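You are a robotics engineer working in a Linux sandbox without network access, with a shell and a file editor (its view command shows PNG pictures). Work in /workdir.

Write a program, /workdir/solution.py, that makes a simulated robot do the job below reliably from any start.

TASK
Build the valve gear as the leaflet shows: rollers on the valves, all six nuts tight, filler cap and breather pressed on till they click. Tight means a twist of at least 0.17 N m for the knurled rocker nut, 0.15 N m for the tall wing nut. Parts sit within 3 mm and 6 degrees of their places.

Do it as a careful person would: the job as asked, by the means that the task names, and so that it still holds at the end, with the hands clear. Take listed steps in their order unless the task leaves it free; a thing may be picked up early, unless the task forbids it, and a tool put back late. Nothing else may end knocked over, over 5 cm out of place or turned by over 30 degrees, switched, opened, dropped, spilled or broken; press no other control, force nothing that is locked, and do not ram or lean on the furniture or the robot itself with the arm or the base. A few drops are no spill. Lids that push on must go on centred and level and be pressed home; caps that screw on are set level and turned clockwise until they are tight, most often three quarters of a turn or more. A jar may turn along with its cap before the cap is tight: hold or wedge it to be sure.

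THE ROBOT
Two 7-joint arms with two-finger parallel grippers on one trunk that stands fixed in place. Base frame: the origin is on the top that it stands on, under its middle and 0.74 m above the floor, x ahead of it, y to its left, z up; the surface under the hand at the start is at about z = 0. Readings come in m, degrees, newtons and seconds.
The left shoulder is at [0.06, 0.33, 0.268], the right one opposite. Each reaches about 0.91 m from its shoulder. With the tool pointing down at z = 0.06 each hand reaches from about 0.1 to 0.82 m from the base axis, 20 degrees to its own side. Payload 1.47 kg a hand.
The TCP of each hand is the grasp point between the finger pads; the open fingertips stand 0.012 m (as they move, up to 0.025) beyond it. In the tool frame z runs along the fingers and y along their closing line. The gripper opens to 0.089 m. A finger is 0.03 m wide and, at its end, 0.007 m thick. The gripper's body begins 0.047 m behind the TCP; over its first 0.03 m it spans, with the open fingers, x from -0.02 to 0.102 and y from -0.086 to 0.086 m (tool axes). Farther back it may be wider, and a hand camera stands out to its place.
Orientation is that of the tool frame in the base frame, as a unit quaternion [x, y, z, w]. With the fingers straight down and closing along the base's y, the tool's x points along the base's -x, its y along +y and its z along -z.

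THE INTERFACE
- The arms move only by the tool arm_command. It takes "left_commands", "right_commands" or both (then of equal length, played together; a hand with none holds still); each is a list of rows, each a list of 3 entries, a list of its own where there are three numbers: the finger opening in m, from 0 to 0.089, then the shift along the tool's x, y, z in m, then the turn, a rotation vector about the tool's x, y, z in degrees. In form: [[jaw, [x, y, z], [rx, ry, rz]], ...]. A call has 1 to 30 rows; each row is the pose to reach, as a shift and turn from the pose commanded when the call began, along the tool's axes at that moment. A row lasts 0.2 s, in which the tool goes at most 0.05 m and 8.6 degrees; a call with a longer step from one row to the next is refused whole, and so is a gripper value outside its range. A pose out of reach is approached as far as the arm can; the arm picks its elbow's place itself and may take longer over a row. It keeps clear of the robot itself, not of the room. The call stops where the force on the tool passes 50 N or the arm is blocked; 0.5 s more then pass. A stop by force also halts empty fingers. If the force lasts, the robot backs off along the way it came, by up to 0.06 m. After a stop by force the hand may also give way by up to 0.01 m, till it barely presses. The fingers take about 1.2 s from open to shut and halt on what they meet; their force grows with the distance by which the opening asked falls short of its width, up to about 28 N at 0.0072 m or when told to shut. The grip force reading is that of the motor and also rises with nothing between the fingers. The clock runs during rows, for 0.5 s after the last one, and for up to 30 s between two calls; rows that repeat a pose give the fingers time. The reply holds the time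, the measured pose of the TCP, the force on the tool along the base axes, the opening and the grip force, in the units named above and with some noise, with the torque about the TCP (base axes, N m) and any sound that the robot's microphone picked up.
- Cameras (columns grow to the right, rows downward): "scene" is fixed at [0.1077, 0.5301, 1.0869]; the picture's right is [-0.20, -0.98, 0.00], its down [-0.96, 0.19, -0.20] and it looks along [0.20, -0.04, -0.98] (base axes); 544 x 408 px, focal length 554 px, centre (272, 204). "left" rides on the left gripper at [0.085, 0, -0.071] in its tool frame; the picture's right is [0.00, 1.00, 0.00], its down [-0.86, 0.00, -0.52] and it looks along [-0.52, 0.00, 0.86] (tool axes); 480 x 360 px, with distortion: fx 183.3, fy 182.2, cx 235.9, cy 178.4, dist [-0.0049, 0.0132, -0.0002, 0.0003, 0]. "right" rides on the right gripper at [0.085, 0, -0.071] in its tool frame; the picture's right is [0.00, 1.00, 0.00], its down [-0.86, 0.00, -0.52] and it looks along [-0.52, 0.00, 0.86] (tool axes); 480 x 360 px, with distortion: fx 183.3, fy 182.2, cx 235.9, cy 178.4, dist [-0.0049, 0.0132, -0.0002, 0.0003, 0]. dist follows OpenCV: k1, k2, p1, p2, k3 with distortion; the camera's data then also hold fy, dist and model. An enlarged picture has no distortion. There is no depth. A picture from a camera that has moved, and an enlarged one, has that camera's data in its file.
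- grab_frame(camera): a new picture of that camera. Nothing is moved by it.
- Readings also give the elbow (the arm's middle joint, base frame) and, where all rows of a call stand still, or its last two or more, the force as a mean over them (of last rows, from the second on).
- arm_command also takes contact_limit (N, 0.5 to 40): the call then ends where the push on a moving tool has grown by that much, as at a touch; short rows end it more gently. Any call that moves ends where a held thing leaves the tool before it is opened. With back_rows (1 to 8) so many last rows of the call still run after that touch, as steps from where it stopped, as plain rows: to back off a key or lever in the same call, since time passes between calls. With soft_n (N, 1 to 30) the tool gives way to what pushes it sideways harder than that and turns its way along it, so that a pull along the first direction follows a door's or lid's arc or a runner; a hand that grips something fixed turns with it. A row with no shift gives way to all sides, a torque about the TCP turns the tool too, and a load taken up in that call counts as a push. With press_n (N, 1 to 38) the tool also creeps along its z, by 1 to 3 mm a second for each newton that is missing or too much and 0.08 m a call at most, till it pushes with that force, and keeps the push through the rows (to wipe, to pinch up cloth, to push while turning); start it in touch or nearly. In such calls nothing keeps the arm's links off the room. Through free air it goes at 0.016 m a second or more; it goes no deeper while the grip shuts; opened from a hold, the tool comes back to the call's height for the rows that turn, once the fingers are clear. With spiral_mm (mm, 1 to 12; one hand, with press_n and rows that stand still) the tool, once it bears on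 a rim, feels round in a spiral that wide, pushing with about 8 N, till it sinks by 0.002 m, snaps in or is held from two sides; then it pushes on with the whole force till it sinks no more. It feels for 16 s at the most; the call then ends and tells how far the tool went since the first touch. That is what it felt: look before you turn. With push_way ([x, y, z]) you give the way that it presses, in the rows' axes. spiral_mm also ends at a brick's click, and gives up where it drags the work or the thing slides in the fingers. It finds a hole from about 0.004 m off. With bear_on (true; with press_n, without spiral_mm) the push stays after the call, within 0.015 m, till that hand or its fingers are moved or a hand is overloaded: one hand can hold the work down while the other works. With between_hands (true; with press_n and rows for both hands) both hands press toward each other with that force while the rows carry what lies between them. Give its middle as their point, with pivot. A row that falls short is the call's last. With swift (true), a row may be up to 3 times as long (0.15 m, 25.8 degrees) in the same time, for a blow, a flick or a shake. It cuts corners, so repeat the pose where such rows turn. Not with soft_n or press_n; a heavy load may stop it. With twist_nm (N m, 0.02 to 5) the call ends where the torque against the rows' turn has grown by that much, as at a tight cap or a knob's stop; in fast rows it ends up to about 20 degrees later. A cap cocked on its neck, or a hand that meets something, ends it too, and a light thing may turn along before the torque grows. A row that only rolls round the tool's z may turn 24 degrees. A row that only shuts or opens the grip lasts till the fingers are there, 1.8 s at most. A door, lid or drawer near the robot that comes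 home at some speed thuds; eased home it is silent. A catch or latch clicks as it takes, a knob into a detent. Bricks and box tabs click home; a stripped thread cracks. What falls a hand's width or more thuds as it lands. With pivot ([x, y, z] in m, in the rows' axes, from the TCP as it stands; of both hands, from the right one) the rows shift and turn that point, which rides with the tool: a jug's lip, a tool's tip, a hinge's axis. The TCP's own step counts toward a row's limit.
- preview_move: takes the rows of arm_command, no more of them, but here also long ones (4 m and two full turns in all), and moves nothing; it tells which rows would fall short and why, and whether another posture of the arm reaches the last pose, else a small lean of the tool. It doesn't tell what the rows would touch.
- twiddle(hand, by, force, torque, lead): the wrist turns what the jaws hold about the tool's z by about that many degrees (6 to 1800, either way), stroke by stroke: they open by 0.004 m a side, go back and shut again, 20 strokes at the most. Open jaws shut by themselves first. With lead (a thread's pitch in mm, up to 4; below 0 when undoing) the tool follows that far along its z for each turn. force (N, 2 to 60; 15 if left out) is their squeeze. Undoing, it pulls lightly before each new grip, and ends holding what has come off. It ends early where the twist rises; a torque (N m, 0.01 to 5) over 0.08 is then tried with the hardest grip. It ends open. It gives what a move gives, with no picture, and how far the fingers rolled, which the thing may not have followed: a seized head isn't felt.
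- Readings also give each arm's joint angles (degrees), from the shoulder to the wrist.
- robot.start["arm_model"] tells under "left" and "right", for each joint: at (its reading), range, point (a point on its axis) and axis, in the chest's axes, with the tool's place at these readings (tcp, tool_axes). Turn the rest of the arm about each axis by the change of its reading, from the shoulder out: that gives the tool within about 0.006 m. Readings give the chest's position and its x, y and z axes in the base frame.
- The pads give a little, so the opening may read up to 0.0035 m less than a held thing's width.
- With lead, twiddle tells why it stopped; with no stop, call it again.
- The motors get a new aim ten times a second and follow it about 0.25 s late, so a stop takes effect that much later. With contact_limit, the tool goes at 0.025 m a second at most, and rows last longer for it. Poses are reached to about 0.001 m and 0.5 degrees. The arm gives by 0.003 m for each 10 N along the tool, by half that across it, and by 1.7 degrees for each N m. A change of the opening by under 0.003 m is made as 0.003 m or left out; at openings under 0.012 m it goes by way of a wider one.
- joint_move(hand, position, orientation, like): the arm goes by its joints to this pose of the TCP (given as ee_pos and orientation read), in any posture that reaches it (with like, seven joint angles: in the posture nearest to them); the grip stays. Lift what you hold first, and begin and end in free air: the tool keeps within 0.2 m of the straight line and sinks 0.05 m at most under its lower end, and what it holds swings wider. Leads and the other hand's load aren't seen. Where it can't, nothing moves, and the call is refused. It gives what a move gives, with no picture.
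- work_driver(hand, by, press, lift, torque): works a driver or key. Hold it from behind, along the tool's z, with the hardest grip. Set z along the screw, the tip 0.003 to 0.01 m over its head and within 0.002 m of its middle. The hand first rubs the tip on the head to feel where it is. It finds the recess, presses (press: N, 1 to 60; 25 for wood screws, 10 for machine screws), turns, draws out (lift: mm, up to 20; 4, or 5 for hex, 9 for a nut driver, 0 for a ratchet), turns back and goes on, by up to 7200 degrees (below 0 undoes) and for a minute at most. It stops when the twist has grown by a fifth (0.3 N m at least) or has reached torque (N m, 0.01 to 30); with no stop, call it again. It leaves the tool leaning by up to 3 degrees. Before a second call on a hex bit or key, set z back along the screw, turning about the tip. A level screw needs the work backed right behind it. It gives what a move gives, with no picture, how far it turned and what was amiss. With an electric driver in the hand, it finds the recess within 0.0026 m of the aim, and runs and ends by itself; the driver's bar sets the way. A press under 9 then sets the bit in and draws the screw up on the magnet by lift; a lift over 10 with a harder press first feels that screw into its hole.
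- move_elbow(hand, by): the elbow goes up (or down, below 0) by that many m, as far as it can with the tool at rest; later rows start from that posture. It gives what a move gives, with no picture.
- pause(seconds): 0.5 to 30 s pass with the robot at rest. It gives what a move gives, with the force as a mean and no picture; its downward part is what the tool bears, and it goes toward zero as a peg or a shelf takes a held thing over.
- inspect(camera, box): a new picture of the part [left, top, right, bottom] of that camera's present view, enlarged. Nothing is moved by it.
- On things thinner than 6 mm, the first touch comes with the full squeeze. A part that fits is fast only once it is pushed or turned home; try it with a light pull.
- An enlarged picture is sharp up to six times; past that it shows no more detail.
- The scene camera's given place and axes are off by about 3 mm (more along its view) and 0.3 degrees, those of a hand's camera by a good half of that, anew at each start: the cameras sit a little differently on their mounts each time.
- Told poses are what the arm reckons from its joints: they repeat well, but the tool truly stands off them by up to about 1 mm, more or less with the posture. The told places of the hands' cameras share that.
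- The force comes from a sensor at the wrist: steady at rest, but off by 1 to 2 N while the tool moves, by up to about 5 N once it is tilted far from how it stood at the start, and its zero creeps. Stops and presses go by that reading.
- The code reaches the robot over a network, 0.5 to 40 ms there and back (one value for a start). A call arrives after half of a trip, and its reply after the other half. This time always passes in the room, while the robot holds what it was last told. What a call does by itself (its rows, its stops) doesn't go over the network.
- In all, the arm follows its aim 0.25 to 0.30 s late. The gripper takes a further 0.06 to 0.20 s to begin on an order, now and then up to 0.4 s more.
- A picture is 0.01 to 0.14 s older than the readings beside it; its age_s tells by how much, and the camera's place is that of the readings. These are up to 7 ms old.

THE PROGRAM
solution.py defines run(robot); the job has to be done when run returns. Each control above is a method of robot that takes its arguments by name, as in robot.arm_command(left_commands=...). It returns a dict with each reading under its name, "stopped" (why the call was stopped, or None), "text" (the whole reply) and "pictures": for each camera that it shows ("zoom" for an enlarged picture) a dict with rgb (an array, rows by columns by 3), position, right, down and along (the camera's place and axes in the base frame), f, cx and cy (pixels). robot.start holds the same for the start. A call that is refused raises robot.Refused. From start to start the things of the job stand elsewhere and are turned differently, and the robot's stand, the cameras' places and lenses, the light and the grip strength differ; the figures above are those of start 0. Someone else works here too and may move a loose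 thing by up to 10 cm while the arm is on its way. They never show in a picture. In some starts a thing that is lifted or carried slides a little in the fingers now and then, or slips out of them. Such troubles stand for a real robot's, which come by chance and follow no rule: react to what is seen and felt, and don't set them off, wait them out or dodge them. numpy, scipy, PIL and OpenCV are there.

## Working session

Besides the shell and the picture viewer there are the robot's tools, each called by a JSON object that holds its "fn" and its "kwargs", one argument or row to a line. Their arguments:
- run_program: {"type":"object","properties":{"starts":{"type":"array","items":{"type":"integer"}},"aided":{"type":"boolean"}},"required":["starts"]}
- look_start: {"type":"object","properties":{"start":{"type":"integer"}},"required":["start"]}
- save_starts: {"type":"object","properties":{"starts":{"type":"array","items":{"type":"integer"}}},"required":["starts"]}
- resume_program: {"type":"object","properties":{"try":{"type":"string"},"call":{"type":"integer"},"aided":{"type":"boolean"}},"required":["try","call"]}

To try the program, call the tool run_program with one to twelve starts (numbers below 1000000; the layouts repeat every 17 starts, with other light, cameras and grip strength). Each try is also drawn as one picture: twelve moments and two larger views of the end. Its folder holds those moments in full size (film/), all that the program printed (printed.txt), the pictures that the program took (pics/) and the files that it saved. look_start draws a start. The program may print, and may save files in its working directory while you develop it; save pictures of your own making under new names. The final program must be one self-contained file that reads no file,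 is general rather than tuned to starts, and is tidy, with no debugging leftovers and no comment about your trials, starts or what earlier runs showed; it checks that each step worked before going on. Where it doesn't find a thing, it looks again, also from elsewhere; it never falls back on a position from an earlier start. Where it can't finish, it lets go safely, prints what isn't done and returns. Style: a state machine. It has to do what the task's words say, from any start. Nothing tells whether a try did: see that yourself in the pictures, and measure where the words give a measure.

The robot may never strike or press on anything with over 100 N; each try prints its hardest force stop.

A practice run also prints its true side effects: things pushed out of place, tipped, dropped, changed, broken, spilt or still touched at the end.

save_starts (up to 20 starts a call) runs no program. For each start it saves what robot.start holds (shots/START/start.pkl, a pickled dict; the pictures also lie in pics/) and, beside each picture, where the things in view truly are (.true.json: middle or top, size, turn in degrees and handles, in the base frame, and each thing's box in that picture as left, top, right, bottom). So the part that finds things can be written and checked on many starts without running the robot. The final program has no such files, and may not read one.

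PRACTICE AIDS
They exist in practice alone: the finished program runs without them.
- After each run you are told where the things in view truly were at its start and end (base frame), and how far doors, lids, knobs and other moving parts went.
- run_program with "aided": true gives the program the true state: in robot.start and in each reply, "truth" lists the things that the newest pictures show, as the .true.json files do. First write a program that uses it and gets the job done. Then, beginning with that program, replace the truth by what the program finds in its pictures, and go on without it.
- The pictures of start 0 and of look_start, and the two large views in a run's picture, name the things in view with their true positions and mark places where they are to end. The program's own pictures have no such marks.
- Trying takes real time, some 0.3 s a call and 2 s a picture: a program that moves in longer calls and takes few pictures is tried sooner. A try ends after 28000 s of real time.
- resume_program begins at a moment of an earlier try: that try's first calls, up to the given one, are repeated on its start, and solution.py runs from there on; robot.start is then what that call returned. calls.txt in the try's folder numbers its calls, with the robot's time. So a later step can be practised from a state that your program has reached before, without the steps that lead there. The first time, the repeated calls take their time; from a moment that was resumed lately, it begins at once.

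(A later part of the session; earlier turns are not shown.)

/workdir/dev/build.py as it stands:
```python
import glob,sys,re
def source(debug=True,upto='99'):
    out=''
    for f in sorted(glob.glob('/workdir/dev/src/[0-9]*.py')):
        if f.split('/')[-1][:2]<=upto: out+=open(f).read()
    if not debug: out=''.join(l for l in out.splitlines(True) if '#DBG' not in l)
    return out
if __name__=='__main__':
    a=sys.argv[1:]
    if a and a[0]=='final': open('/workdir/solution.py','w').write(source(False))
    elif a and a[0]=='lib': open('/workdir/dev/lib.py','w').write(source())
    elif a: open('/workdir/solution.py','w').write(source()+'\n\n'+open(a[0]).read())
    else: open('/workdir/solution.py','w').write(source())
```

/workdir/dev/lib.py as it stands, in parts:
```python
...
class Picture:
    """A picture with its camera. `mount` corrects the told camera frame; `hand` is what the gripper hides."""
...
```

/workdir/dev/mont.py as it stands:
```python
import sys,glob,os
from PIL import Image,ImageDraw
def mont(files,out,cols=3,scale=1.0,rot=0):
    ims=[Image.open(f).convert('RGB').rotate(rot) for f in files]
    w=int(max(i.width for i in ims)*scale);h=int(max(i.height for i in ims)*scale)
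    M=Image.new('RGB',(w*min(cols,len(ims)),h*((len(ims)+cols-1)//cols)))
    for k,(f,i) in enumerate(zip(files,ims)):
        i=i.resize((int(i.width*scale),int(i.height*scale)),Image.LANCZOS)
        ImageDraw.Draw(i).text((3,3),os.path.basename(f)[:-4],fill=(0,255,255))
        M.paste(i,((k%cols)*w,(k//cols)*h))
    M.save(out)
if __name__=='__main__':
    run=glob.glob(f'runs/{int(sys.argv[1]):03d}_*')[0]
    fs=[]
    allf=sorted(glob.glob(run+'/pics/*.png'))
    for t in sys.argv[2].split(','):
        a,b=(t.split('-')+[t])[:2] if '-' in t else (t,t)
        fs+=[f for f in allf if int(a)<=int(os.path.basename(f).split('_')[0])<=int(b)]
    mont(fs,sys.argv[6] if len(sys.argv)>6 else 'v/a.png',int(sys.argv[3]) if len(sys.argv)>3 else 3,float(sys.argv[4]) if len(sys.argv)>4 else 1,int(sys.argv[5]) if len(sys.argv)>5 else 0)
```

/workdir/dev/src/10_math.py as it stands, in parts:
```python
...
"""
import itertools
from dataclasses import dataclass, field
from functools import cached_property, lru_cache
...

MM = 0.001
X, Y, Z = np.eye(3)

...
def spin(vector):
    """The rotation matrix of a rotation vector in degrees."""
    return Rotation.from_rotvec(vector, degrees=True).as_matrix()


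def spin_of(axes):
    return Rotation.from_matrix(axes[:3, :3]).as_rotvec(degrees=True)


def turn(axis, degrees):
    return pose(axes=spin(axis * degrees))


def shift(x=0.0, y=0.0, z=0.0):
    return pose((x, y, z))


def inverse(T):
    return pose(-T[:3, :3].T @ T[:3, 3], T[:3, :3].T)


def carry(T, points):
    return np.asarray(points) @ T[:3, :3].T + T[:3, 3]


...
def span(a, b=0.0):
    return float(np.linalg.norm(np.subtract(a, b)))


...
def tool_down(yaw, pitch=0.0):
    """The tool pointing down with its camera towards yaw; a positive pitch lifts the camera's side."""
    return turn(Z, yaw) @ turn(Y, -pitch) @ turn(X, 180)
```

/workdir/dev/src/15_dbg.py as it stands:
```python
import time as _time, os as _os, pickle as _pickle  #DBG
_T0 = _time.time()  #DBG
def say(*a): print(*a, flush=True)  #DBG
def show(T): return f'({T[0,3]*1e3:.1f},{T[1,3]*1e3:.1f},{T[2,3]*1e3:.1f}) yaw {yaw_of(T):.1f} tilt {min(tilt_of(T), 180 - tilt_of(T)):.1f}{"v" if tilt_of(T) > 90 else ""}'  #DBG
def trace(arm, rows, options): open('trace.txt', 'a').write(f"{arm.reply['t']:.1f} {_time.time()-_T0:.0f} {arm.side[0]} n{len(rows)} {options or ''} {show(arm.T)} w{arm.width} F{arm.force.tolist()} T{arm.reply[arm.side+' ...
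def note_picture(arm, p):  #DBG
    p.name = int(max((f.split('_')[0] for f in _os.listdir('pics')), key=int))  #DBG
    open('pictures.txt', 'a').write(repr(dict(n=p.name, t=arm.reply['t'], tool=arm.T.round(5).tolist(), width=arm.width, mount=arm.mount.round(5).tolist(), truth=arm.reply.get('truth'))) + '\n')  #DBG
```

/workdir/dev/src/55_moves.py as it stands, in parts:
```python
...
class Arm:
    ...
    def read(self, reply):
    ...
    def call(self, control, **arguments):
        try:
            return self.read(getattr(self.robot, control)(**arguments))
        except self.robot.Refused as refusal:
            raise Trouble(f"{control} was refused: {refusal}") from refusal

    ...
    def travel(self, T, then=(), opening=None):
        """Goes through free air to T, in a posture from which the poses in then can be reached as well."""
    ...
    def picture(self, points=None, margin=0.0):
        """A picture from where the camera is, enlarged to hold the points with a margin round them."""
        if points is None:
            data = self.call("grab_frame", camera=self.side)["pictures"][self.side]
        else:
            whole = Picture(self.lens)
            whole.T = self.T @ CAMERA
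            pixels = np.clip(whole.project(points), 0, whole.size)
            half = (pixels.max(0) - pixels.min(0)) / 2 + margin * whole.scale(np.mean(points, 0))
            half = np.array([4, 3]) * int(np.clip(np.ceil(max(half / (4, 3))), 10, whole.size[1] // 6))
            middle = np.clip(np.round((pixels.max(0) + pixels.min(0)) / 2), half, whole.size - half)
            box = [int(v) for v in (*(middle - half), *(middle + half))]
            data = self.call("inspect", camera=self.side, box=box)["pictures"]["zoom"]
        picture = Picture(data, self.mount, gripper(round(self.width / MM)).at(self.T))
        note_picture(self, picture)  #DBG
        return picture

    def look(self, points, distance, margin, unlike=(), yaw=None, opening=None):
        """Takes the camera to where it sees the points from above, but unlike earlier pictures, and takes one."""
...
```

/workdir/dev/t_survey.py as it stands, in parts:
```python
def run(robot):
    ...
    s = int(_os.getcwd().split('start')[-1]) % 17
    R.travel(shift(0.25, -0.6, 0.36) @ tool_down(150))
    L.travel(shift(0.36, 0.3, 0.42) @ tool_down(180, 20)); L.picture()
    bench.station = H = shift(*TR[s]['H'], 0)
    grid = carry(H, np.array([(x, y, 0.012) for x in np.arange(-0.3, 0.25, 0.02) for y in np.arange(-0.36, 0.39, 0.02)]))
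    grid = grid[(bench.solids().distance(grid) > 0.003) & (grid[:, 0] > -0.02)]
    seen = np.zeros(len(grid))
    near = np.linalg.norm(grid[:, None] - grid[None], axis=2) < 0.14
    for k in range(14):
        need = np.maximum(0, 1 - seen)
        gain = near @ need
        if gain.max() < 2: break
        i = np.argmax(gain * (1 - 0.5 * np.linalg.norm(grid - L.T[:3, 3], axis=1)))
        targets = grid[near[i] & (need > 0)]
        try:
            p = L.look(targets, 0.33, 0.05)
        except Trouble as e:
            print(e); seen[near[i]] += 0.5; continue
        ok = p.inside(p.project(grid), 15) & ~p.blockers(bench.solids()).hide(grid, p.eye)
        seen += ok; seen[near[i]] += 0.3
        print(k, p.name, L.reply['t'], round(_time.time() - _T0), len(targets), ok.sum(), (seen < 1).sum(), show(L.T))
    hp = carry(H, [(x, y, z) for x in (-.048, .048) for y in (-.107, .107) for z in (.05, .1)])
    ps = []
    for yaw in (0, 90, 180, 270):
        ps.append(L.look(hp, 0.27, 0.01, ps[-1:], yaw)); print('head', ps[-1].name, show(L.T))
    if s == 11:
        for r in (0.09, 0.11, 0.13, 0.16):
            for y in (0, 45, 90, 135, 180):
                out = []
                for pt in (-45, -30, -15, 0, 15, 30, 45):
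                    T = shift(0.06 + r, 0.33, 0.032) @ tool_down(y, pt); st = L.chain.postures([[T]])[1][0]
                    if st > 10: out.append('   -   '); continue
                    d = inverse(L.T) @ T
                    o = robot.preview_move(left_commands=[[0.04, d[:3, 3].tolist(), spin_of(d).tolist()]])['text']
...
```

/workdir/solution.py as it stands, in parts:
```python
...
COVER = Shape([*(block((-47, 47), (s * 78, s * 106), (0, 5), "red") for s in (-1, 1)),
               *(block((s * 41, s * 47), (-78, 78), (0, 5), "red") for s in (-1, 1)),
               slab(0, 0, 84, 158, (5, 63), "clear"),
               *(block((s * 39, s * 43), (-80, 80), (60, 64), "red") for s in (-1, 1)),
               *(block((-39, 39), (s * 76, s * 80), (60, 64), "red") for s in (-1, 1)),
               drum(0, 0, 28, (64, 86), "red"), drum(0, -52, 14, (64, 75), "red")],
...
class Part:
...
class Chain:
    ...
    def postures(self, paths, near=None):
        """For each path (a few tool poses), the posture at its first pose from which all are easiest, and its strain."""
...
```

{"fn": "run_program", "kwargs": {
  "starts": [11,4,2],
  "aided": true
}}

```text
start 11: the program crashed; ended at 12 s after 4 calls; force stops 0; side effects: none; picture: runs/011_start11/film.png
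truly, at the start (base frame, m): pushrod middle [0.276, 0.18, 0.039], turned -90.0 degrees; rocker arm middle [0.389, 0.664, 0.01], turned 106.0 degrees; pushrod middle [0.276, 0.14, 0.039], turned -90.0 degrees; rocker arm middle [0.162, 0.42, 0.01], turned 78.0 degrees; pushrod middle [0.276, 0.1, 0.039], turned -90.0 degrees; rocker arm middle [0.105, 0.525, 0.01], turned 71.0 degrees; pushrod middle [0.276, 0.06, 0.039], turned -90.0 degrees; rocker arm middle [0.3, 0.472, 0.01], turned 72.0 degrees; pushrod guide middle [0.398, 0.36, 0.005], turned 134.0 degrees; pushrod guide middle [0.316, 0.292, 0.005], turned -118.0 degrees; cork gasket middle [0.4, 0.527, 0.014], turned -90.0 degrees; clear rocker cover middle [0.4, 0.167, 0.043], turned -90.0 degrees; knurled rocker nut middle [0.501, 0.586, 0.008], turned 155.0 degrees; knurled rocker nut middle [0.323, 0.525, 0.009], turned 123.0 degrees; knurled rocker nut middle [0.134, 0.646, 0.008], turned -132.0 degrees; knurled rocker nut middle [0.082, 0.459, 0.008], turned -81.0 degrees
truly, at the end (base frame, m): pushrod middle [0.276, 0.18, 0.039], turned -90.0 degrees; rocker arm middle [0.389, 0.664, 0.01], turned 106.0 degrees; pushrod middle [0.276, 0.14, 0.039], turned -90.0 degrees; rocker arm middle [0.162, 0.42, 0.01], turned 78.0 degrees; pushrod middle [0.276, 0.1, 0.039], turned -90.0 degrees; rocker arm middle [0.105, 0.525, 0.01], turned 71.0 degrees; pushrod middle [0.276, 0.06, 0.039], turned -90.0 degrees; rocker arm middle [0.3, 0.472, 0.01], turned 72.0 degrees; pushrod guide middle [0.398, 0.36, 0.005], turned 134.0 degrees; pushrod guide middle [0.316, 0.292, 0.005], turned -118.0 degrees; cork gasket middle [0.4, 0.527, 0.014], turned -90.0 degrees; clear rocker cover middle [0.4, 0.167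, 0.043], turned -90.0 degrees; knurled rocker nut middle [0.501, 0.586, 0.008], turned 155.0 degrees; knurled rocker nut middle [0.323, 0.525, 0.009], turned 123.0 degrees; knurled rocker nut middle [0.134, 0.646, 0.008], turned -132.0 degrees; knurled rocker nut middle [0.082, 0.459, 0.008], turned -81.0 degrees
wall 1798177654.9281268
Traceback (most recent call last):
  File "solution.py", line 900, in run
    L.travel(shift(0.36, 0.3, 0.42) @ tool_down(180, 20)); L.picture()
                                                           ~~~~~~~~~^^
  File "solution.py", line 847, in picture
    data = self.call("grab_frame", camera=self.side)["pictures"][self.side]
           ~~~~~~~~~^^^^^^^^^^^^^^^^^^^^^^^^^^^^^^^^
  File "solution.py", line 735, in call
    return self.read(getattr(self.robot, control)(**arguments))
           ~~~~~~~~~^^^^^^^^^^^^^^^^^^^^^^^^^^^^^^^^^^^^^^^^^^^
  File "solution.py", line 725, in read
    self.T = pose(reply[side + "_ee_pos"], Rotation.from_quat(reply[side + "_orientation"]).as_matrix())
                  ~~~~~^^^^^^^^^^^^^^^^^^
KeyError: 'left_ee_pos'

start 4: the program crashed; ended at 12 s after 4 calls; force stops 0; side effects: none; picture: runs/011_start4/film.png
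truly, at the start (base frame, m): pushrod middle [0.276, 0.28, 0.039], turned -90.0 degrees; rocker arm middle [0.113, 0.696, 0.01], turned 74.0 degrees; pushrod middle [0.276, 0.24, 0.039], turned -90.0 degrees; rocker arm middle [0.191, 0.761, 0.01], turned 86.0 degrees; pushrod middle [0.276, 0.2, 0.039], turned -90.0 degrees; rocker arm middle [0.411, 0.417, 0.011], turned -110.0 degrees; pushrod middle [0.276, 0.16, 0.039], turned -90.0 degrees; rocker arm middle [0.068, 0.502, 0.01], turned 109.0 degrees; pushrod guide middle [0.359, 0.441, 0.005], turned -116.0 degrees; pushrod guide middle [0.437, 0.42, 0.005], turned -117.0 degrees; cork gasket middle [0.392, 0.575, 0.01], turned 79.0 degrees; clear rocker cover middle [0.412, 0.253, 0.043], turned -90.0 degrees; knurled rocker nut middle [0.33, 0.725, 0.011], turned 90.0 degrees; knurled rocker nut middle [0.125, 0.401, 0.008], turned -99.0 degrees; knurled rocker nut middle [0.302, 0.442, 0.008], turned 173.0 degrees; knurled rocker nut middle [0.049, 0.591, 0.008], turned 157.0 degrees
truly, at the end (base frame, m): pushrod middle [0.276, 0.28, 0.039], turned -90.0 degrees; rocker arm middle [0.113, 0.696, 0.01], turned 74.0 degrees; pushrod middle [0.276, 0.24, 0.039], turned -90.0 degrees; rocker arm middle [0.191, 0.761, 0.01], turned 86.0 degrees; pushrod middle [0.276, 0.2, 0.039], turned -90.0 degrees; rocker arm middle [0.411, 0.417, 0.011], turned -110.0 degrees; pushrod middle [0.276, 0.16, 0.039], turned -90.0 degrees; rocker arm middle [0.068, 0.502, 0.01], turned 109.0 degrees; pushrod guide middle [0.359, 0.441, 0.005], turned -116.0 degrees; pushrod guide middle [0.437, 0.42, 0.005], turned -117.0 degrees; cork gasket middle [0.392, 0.575, 0.01], turned 79.0 degrees; clear rocker cover middle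 [0.412, 0.253, 0.043], turned -90.0 degrees; knurled rocker nut middle [0.33, 0.725, 0.011], turned 90.0 degrees; knurled rocker nut middle [0.125, 0.401, 0.008], turned -99.0 degrees; knurled rocker nut middle [0.302, 0.442, 0.008], turned 173.0 degrees; knurled rocker nut middle [0.049, 0.591, 0.008], turned 157.0 degrees
wall 1798177654.9529953
Traceback (most recent call last):
  File "solution.py", line 900, in run
    L.travel(shift(0.36, 0.3, 0.42) @ tool_down(180, 20)); L.picture()
                                                           ~~~~~~~~~^^
  File "solution.py", line 847, in picture
    data = self.call("grab_frame", camera=self.side)["pictures"][self.side]
           ~~~~~~~~~^^^^^^^^^^^^^^^^^^^^^^^^^^^^^^^^
  File "solution.py", line 735, in call
    return self.read(getattr(self.robot, control)(**arguments))
           ~~~~~~~~~^^^^^^^^^^^^^^^^^^^^^^^^^^^^^^^^^^^^^^^^^^^
  File "solution.py", line 725, in read
    self.T = pose(reply[side + "_ee_pos"], Rotation.from_quat(reply[side + "_orientation"]).as_matrix())
                  ~~~~~^^^^^^^^^^^^^^^^^^
KeyError: 'left_ee_pos'

start 2: the program crashed; ended at 5 s after 3 calls; force stops 0; side effects: none; picture: runs/011_start2/film.png
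truly, at the start (base frame, m): pushrod middle [0.276, -0.119, 0.039], turned -90.0 degrees; rocker arm middle [0.277, 0.358, 0.01], turned -94.0 degrees; pushrod middle [0.276, -0.159, 0.039], turned -90.0 degrees; rocker arm middle [0.17, 0.225, 0.013], turned -75.0 degrees; pushrod middle [0.276, -0.199, 0.039], turned -90.0 degrees; rocker arm middle [0.129, -0.033, 0.01], turned -75.0 degrees; pushrod middle [0.276, -0.239, 0.039], turned -90.0 degrees; rocker arm middle [0.098, 0.131, 0.01], turned -65.0 degrees; pushrod guide middle [0.364, 0.035, 0.005], turned 7.0 degrees; pushrod guide middle [0.475, -0.232, 0.005], turned 86.0 degrees; cork gasket middle [0.4, 0.228, 0.014], turned -90.0 degrees; clear rocker cover middle [0.352, -0.117, 0.043], turned 94.0 degrees; knurled rocker nut middle [0.385, 0.079, 0.008], turned -38.0 degrees; knurled rocker nut middle [0.175, 0.277, 0.012], turned 60.0 degrees; knurled rocker nut middle [0.167, 0.335, 0.008], turned -95.0 degrees; tall wing nut middle [0.204, -0.124, 0.062], turned -90.0 degrees
truly, at the end (base frame, m): pushrod middle [0.276, -0.119, 0.039], turned -90.0 degrees; rocker arm middle [0.277, 0.358, 0.01], turned -94.0 degrees; pushrod middle [0.276, -0.159, 0.039], turned -90.0 degrees; rocker arm middle [0.17, 0.225, 0.013], turned -75.0 degrees; pushrod middle [0.276, -0.199, 0.039], turned -90.0 degrees; rocker arm middle [0.129, -0.033, 0.01], turned -75.0 degrees; pushrod middle [0.276, -0.239, 0.039], turned -90.0 degrees; rocker arm middle [0.098, 0.131, 0.01], turned -65.0 degrees; pushrod guide middle [0.364, 0.035, 0.005], turned 7.0 degrees; pushrod guide middle [0.475, -0.232, 0.005], turned 86.0 degrees; cork gasket middle [0.4, 0.228, 0.014], turned -90.0 degrees; clear rocker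 cover middle [0.352, -0.117, 0.043], turned 94.0 degrees; knurled rocker nut middle [0.385, 0.079, 0.008], turned -38.0 degrees; knurled rocker nut middle [0.175, 0.277, 0.012], turned 60.0 degrees; knurled rocker nut middle [0.017, 0.099, 0.008], turned 54.0 degrees; knurled rocker nut middle [0.167, 0.335, 0.008], turned -95.0 degrees
wall 1798177654.9488235
Traceback (most recent call last):
  File "solution.py", line 900, in run
    L.travel(shift(0.36, 0.3, 0.42) @ tool_down(180, 20)); L.picture()
                                                           ~~~~~~~~~^^
  File "solution.py", line 847, in picture
    data = self.call("grab_frame", camera=self.side)["pictures"][self.side]
           ~~~~~~~~~^^^^^^^^^^^^^^^^^^^^^^^^^^^^^^^^
  File "solution.py", line 735, in call
    return self.read(getattr(self.robot, control)(**arguments))
           ~~~~~~~~~^^^^^^^^^^^^^^^^^^^^^^^^^^^^^^^^^^^^^^^^^^^
  File "solution.py", line 725, in read
    self.T = pose(reply[side + "_ee_pos"], Rotation.from_quat(reply[side + "_orientation"]).as_matrix())
                  ~~~~~^^^^^^^^^^^^^^^^^^
KeyError: 'left_ee_pos'
```

```bash
cd /workdir; wc -l dev/src/*; python3 - <<'E'
import re
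f='dev/src/55_moves.py'; s=open(f).read()
s=s.replace('self.call("grab_frame", camera=self.side)','self.robot.grab_frame(camera=self.side)').replace('data = self.call("inspect", camera=self.side, box=box)["pictures"]["zoom"]','data = self.robot.inspect(camera=self.side, box=box)["pictures"]["zoom"]')
s=s.replace("        picture = Picture(data, self.mount,","        picture = Picture(data, self.mount,")
open(f,'w').write(s)
f='dev/src/15_dbg.py'; s=open(f).read()
s=s.replace("def say(*a): print(*a, flush=True)  #DBG","def say(*a): print(*a, file=open('log.txt', 'a'))  #DBG").replace(", truth=arm.reply.get('truth')","")
open(f,'w').write(s)
f='dev/t_survey.py'; s=open(f).read(); s=s.replace('print(','say('); open(f,'w').write(s)
E
python3 dev/build.py dev/t_survey.py; cat runs/011_start11/trace.txt; nproc; free -m
```

```text
   86 dev/src/10_math.py
    8 dev/src/15_dbg.py
  222 dev/src/20_shapes.py
   88 dev/src/30_tables.py
  122 dev/src/40_vision.py
   57 dev/src/45_bench.py
  106 dev/src/50_arm.py
  201 dev/src/55_moves.py
  890 total
4.5 2 r n19  (249.1,-600.2,360.2) yaw 150.1 tilt 0.2v w0.0888 F[0.3, 0.1, 0.2] T[-0.01, 0.05, 0.0] q[29, -57, -46, 118, -38, 106, -162] 
11.2 5 l n7 joint_move (360.1,300.1,420.1) yaw -179.6 tilt 19.9v w0.0888 F[0.0, 0.6, -0.1] T[-0.08, 0.0, 0.03] q[62, -21, -44, 98, -8, 117, -160] 
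12.2 6 l n2  (360.1,300.0,420.1) yaw 179.8 tilt 19.9v w0.0888 F[0.0, 0.7, -0.2] T[-0.09, 0.0, 0.04] q[62, -21, -44, 98, -8, 117, -160] 
2
               total        used        free      shared  buff/cache   available
Mem:            3987         294        3631          13         277        3692
Swap:              0           0           0
```

{"fn": "run_program", "kwargs": {
  "starts": [11,4]
}}

```text
start 11: the program ran to its end; ended at 60 s after 134 calls; force stops 0; side effects: none; picture: runs/012_start11/film.png
truly, at the start (base frame, m): pushrod middle [0.276, 0.18, 0.039], turned -90.0 degrees; rocker arm middle [0.389, 0.664, 0.01], turned 106.0 degrees; pushrod middle [0.276, 0.14, 0.039], turned -90.0 degrees; rocker arm middle [0.162, 0.42, 0.01], turned 78.0 degrees; pushrod middle [0.276, 0.1, 0.039], turned -90.0 degrees; rocker arm middle [0.105, 0.525, 0.01], turned 71.0 degrees; pushrod middle [0.276, 0.06, 0.039], turned -90.0 degrees; rocker arm middle [0.3, 0.472, 0.01], turned 72.0 degrees; pushrod guide middle [0.398, 0.36, 0.005], turned 134.0 degrees; pushrod guide middle [0.316, 0.292, 0.005], turned -118.0 degrees; cork gasket middle [0.4, 0.527, 0.014], turned -90.0 degrees; clear rocker cover middle [0.4, 0.167, 0.043], turned -90.0 degrees; knurled rocker nut middle [0.501, 0.586, 0.008], turned 155.0 degrees; knurled rocker nut middle [0.323, 0.525, 0.009], turned 123.0 degrees; knurled rocker nut middle [0.134, 0.646, 0.008], turned -132.0 degrees; knurled rocker nut middle [0.082, 0.459, 0.008], turned -81.0 degrees
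truly, at the end (base frame, m): pushrod middle [0.276, 0.18, 0.039], turned -90.0 degrees; rocker arm middle [0.389, 0.664, 0.01], turned 106.0 degrees; pushrod middle [0.276, 0.14, 0.039], turned -90.0 degrees; rocker arm middle [0.162, 0.42, 0.01], turned 78.0 degrees; pushrod middle [0.276, 0.1, 0.039], turned -90.0 degrees; rocker arm middle [0.105, 0.525, 0.01], turned 71.0 degrees; pushrod middle [0.276, 0.06, 0.039], turned -90.0 degrees; rocker arm middle [0.3, 0.472, 0.01], turned 72.0 degrees; pushrod guide middle [0.398, 0.36, 0.005], turned 134.0 degrees; pushrod guide middle [0.316, 0.292, 0.005], turned -118.0 degrees; cork gasket middle [0.4, 0.527, 0.014], turned -90.0 degrees; clear rocker cover middle [0.4, 0.167, 0.043], turned -90.0 degrees; knurled rocker nut middle [0.501, 0.586, 0.008], turned 155.0 degrees; knurled rocker nut middle [0.323, 0.525, 0.009], turned 123.0 degrees; knurled rocker nut middle [0.134, 0.646, 0.008], turned -132.0 degrees; knurled rocker nut middle [0.082, 0.459, 0.008], turned -81.0 degrees

start 4: the program ran to its end; ended at 62 s after 29 calls; force stops 0; side effects: none; picture: runs/012_start4/film.png
truly, at the start (base frame, m): pushrod middle [0.276, 0.28, 0.039], turned -90.0 degrees; rocker arm middle [0.113, 0.696, 0.01], turned 74.0 degrees; pushrod middle [0.276, 0.24, 0.039], turned -90.0 degrees; rocker arm middle [0.191, 0.761, 0.01], turned 86.0 degrees; pushrod middle [0.276, 0.2, 0.039], turned -90.0 degrees; rocker arm middle [0.411, 0.417, 0.011], turned -110.0 degrees; pushrod middle [0.276, 0.16, 0.039], turned -90.0 degrees; rocker arm middle [0.068, 0.502, 0.01], turned 109.0 degrees; pushrod guide middle [0.359, 0.441, 0.005], turned -116.0 degrees; pushrod guide middle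 [0.437, 0.42, 0.005], turned -117.0 degrees; cork gasket middle [0.392, 0.575, 0.01], turned 79.0 degrees; clear rocker cover middle [0.412, 0.253, 0.043], turned -90.0 degrees; knurled rocker nut middle [0.33, 0.725, 0.011], turned 90.0 degrees; knurled rocker nut middle [0.125, 0.401, 0.008], turned -99.0 degrees; knurled rocker nut middle [0.302, 0.442, 0.008], turned 173.0 degrees; knurled rocker nut middle [0.049, 0.591, 0.008], turned 157.0 degrees
truly, at the end (base frame, m): pushrod middle [0.276, 0.28, 0.039], turned -90.0 degrees; rocker arm middle [0.113, 0.696, 0.01], turned 74.0 degrees; pushrod middle [0.276, 0.24, 0.039], turned -90.0 degrees; rocker arm middle [0.191, 0.761, 0.01], turned 86.0 degrees; pushrod middle [0.276, 0.2, 0.039], turned -90.0 degrees; rocker arm middle [0.411, 0.417, 0.011], turned -110.0 degrees; pushrod middle [0.276, 0.16, 0.039], turned -90.0 degrees; rocker arm middle [0.068, 0.502, 0.01], turned 109.0 degrees; pushrod guide middle [0.359, 0.441, 0.005], turned -116.0 degrees; pushrod guide middle [0.437, 0.42, 0.005], turned -117.0 degrees; cork gasket middle [0.392, 0.575, 0.01], turned 79.0 degrees; clear rocker cover middle [0.412, 0.253, 0.043], turned -90.0 degrees; knurled rocker nut middle [0.33, 0.725, 0.011], turned 90.0 degrees; knurled rocker nut middle [0.125, 0.401, 0.008], turned -99.0 degrees; knurled rocker nut middle [0.302, 0.442, 0.008], turned 173.0 degrees; knurled rocker nut middle [0.049, 0.591, 0.008], turned 157.0 degrees
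```

```bash
cd /workdir; cat runs/012_start11/log.txt; cat runs/012_start4/log.txt; python3 - <<'E'
import sys,glob; sys.path.insert(0,'dev')
from mont import mont
mont(sorted(glob.glob('runs/012_start4/pics/*.png'))[3:],'v/a.png',4,0.75)
E
```

```text
wall 1798177697.3273866
0 9 20.1 12 141 258 541 (165.9,521.2,254.8) yaw -180.0 tilt 12.2v
1 11 22.8 15 123 175 376 (452.4,603.1,254.2) yaw 180.0 tilt 12.1v
2 15 30.5 20 121 224 211 (441.7,310.0,254.2) yaw -135.2 tilt 12.0v
3 17 33.5 22 119 183 50 (150.5,161.1,256.0) yaw 179.8 tilt 12.1v
4 20 36.2 24 49 151 1 (431.8,19.2,254.5) yaw 179.6 tilt 12.1v
head 23 (231.5,341.0,270.7) yaw -0.3 tilt 6.1v
head 27 (202.0,234.0,233.9) yaw 94.3 tilt 27.8v
head 29 (307.5,398.7,248.2) yaw 176.7 tilt 21.3v
head 33 (240.2,349.5,270.9) yaw -90.1 tilt 5.9v
0.09 0  1.1:ok  2.1:ok  3.8:no  8.9:no    -       -       -   
0.09 45  1.2:no  1.8:no  3.4:no  8.9:no    -       -       -   
0.09 90  5.1:no  4.9:no  6.1:no  8.9:no  6.6:no  5.1:no  4.2:no
0.09 135    -       -       -     8.9:no  4.7:no  3.3:no  1.5:no
0.09 180    -       -       -       -       -     6.0:no  1.7:no
0.11 0  0.1:ok  1.2:ok  1.1:ok  4.6:no    -       -       -   
0.11 45  0.1:no  0.7:no  1.6:no  4.6:no    -     8.6:no  7.1:no
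0.11 90  2.4:no  2.3:no  2.8:no  4.6:no  3.1:no  2.3:no  1.7:no
0.11 135  9.0:no  8.9:no    -     4.6:no  2.3:no  1.3:no  0.3:no
0.11 180    -       -       -       -     7.7:no  2.7:no  0.4:ok
0.13 0  0.0:ok  0.3:ok  1.0:ok  1.8:ot    -       -       -   
0.13 45  0.0:ok  0.5:ok  1.0:ok  1.8:ot  7.7:no  7.3:no  3.6:no
0.13 90  0.8:no  0.7:no  0.8:no  1.8:no  0.9:no  0.7:no  0.4:no
0.13 135  4.5:no  7.6:no  7.7:no  1.8:no  0.7:ot  0.3:ok  0.2:ok
0.13 180    -       -       -     7.8:no  3.9:no  0.8:ok  0.3:ok
0.16 0  0.0:ok  0.0:ok  1.1:ok  0.4:ot  8.1:no    -       -   
0.16 45  0.0:ok  0.2:ok  0.8:ok  0.4:ot  2.8:ot  4.6:no  0.8:no
0.16 90  0.3:ot  0.2:no  0.2:no  0.4:no  0.2:no  0.2:no  0.2:ok
0.16 135  1.2:no  4.7:no  2.8:ot  0.4:ot  0.3:ok  0.2:ok  0.2:ok
0.16 180    -       -     8.1:no  2.7:no  0.8:ok  0.3:ok  0.3:ok
wall 1798177764.0359223 55.7
wall 1798177696.1328037
0 9 19.9 13 141 283 531 (165.7,621.4,255.6) yaw 179.9 tilt 11.9v
1 11 22.6 15 123 178 363 (453.2,703.7,252.8) yaw 180.0 tilt 12.4v
2 15 30.4 20 121 228 203 (435.7,411.0,255.7) yaw -135.0 tilt 11.7v
3 17 33.5 22 108 153 59 (151.0,176.2,255.4) yaw 179.8 tilt 12.1v
4 20 36.3 24 49 141 10 (441.2,121.4,254.6) yaw 179.8 tilt 12.0v
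5 24 43.6 29 9 56 1 (12.5,498.6,242.4) yaw -138.9 tilt 21.6v
head 28 (171.7,440.8,258.1) yaw 0.0 tilt 11.9v
head 30 (239.6,493.4,263.1) yaw 90.4 tilt 23.9v
head 33 (307.7,441.7,258.2) yaw 179.9 tilt 11.8v
head 37 (240.2,388.8,263.0) yaw -89.9 tilt 24.0v
wall 1798177736.703412 62.1
```

View /workdir/v/a.png

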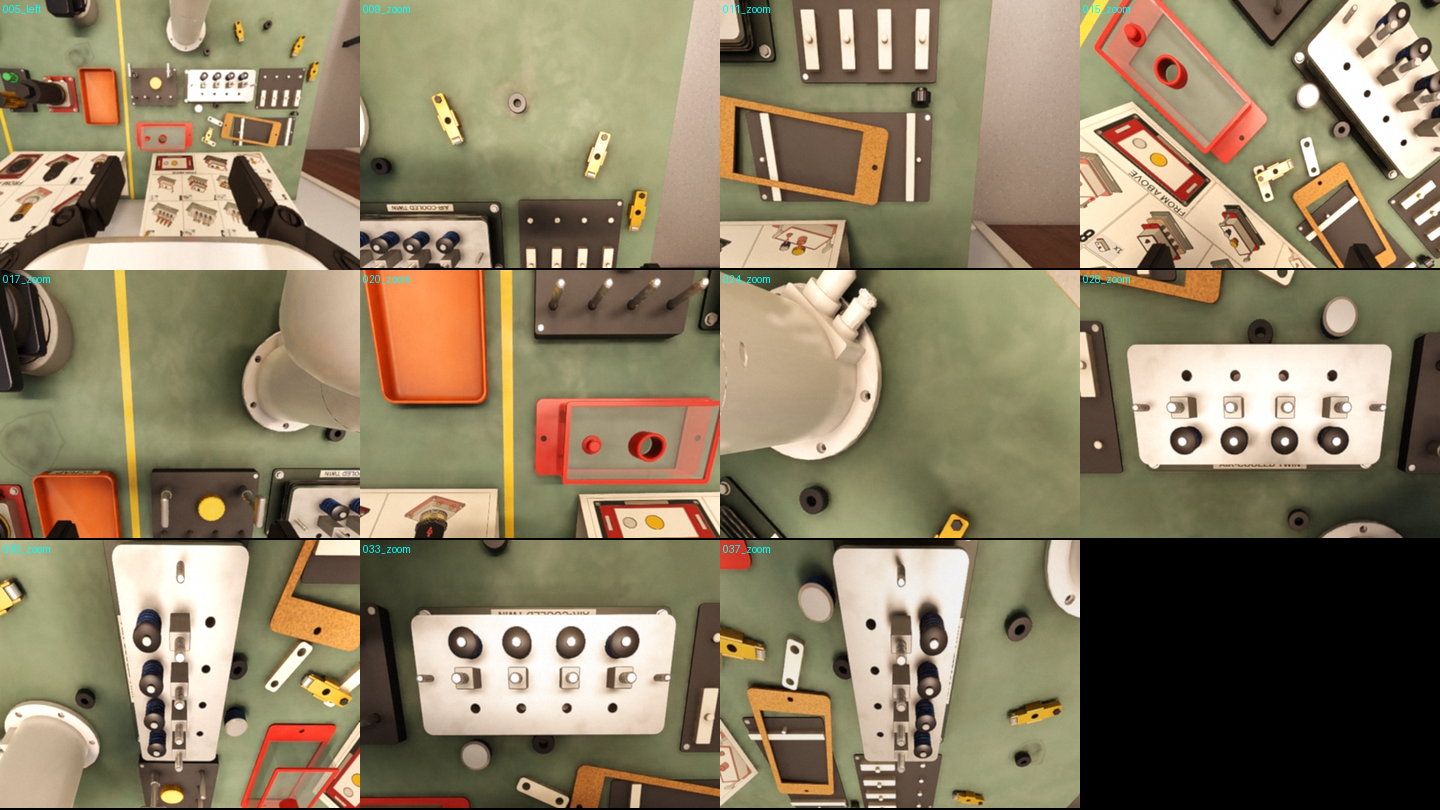

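```bash
cd /workdir; python3 - <<'E'
f='dev/src/55_moves.py'; s=open(f).read()
s=s.replace('''            data = self.robot.grab_frame(camera=self.side)["pictures"][self.side]''','''            reply = self.robot.grab_frame(camera=self.side)''')
s=s.replace('''            data = self.robot.inspect(camera=self.side, box=box)["pictures"]["zoom"]
''','''            reply = self.robot.inspect(camera=self.side, box=box)
        data = reply["pictures"][self.side if points is None else "zoom"]
''').replace("note_picture(self, picture)","note_picture(self, picture, reply)")
open(f,'w').write(s)
f='dev/src/15_dbg.py'; s=open(f).read()
s=s.replace("def note_picture(arm, p):","def note_picture(arm, p, reply):").replace("    open('pictures.txt'","    p.truth = reply.get('truth')  #DBG\n    open('pictures.txt'").replace("mount=arm.mount.round(5).tolist())","mount=arm.mount.round(5).tolist(), truth=p.truth)")
open(f,'w').write(s)
f='dev/src/10_math.py'; s=open(f).read()
s=s.replace("import itertools\n","import os; os.environ['OPENBLAS_NUM_THREADS'] = '1'  #DBG\nimport itertools\n").replace("MM = 0.001\n","cv2.setNumThreads(1)\nMM = 0.001\n")
open(f,'w').write(s)
f='dev/t_survey.py'; s=open(f).read()
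s=s.replace("    for k in range(14):","    things = {}\n    for k in range(14):")
s=s.replace("        seen += ok;","        for x in (p.truth['things'] if isinstance(p.truth, dict) else p.truth): things[(x['name'], *np.round(np.array(x['centre']) * 100))] = x\n        seen += ok;")
s=s[:s.index("    if s == 11:")]+'''    _pickle.dump(list(things.values()), open('things.pkl', 'wb'))
    ring = np.array([(0, 0, 0)] + [spin(Z * a) @ X for a in range(0, 360, 45)])
    todo = [x for x in things.values() if any(k in x['name'] for k in ('rocker', 'guide', 'gasket', 'breather'))]
    todo += [dict(name='holder', centre=carry(H, (0, -0.221, 0.05)), size=[0.15])]
    if s in (3, 9, 13): todo += [dict(name='tray', centre=carry(H, (0, 0.221, 0.012)), size=[0.14]), dict(name='wing', centre=carry(H, (-0.036, -0.166, 0.06)), size=[0.07])] * 2
    bench.parts.append(Part(type('K', (), dict(shape=COVER)), next(shift(*x['centre'][:2], 0) @ turn(Z, x['yaw'] + 90) for x in things.values() if 'cover' in x['name'])))
    L.jaw(0.04); ps = []
    while todo:
        x = todo.pop(int(np.argmin([span(x['centre'][:2], L.T[:2, 3]) for x in todo]))); r = max(x['size']) / 2
        ps = ps if x['name'] in ('tray', 'wing') else []
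        for k in range(2):
            try: ps.append(L.look(np.array(x['centre']) + r * ring, 0.17 + 1.2 * r, 0.02, ps))
            except Trouble as e: say(x['name'], e)
        say('close', x['name'], list(map(float, x['centre'])), [p.name for p in ps])
    if s == 1:
        for jaw in (0.035, 0.089):
          L.travel(shift(0.35, 0.33, 0.25) @ tool_down(90), opening=jaw); L.jaw(jaw)
          for r in (0.09, 0.11, 0.13, 0.15, 0.17):
            for y in (0, 30, 60, 90):
                out = []
                for pt in (-45, -30, -15, 0):
                    T = shift(0.06 + r, 0.33, 0.032) @ tool_down(y, pt); st = L.chain.postures([[T]])[1][0]
                    d = inverse(L.T) @ T
                    o = robot.preview_move(left_commands=[[jaw, d[:3, 3].tolist(), spin_of(d).tolist()]])['text']
                    out.append(f"{st:4.1f}:{'no' if 'no clear' in o else 'ot' if 'another posture' in o else 'le' if 'lean' in o else 'ok' if 'short by' not in o else '??'}")
                say('probe', jaw, r, y, *out)
    say('wall', _time.time(), L.reply['t'], _time.process_time())
'''
open(f,'w').write(s)
E
python3 dev/build.py dev/t_survey.py; cat runs/002_start2/solution.py | grep -n truth | head -3
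```

```text
cat: runs/002_start2/solution.py: No such file or directory
```

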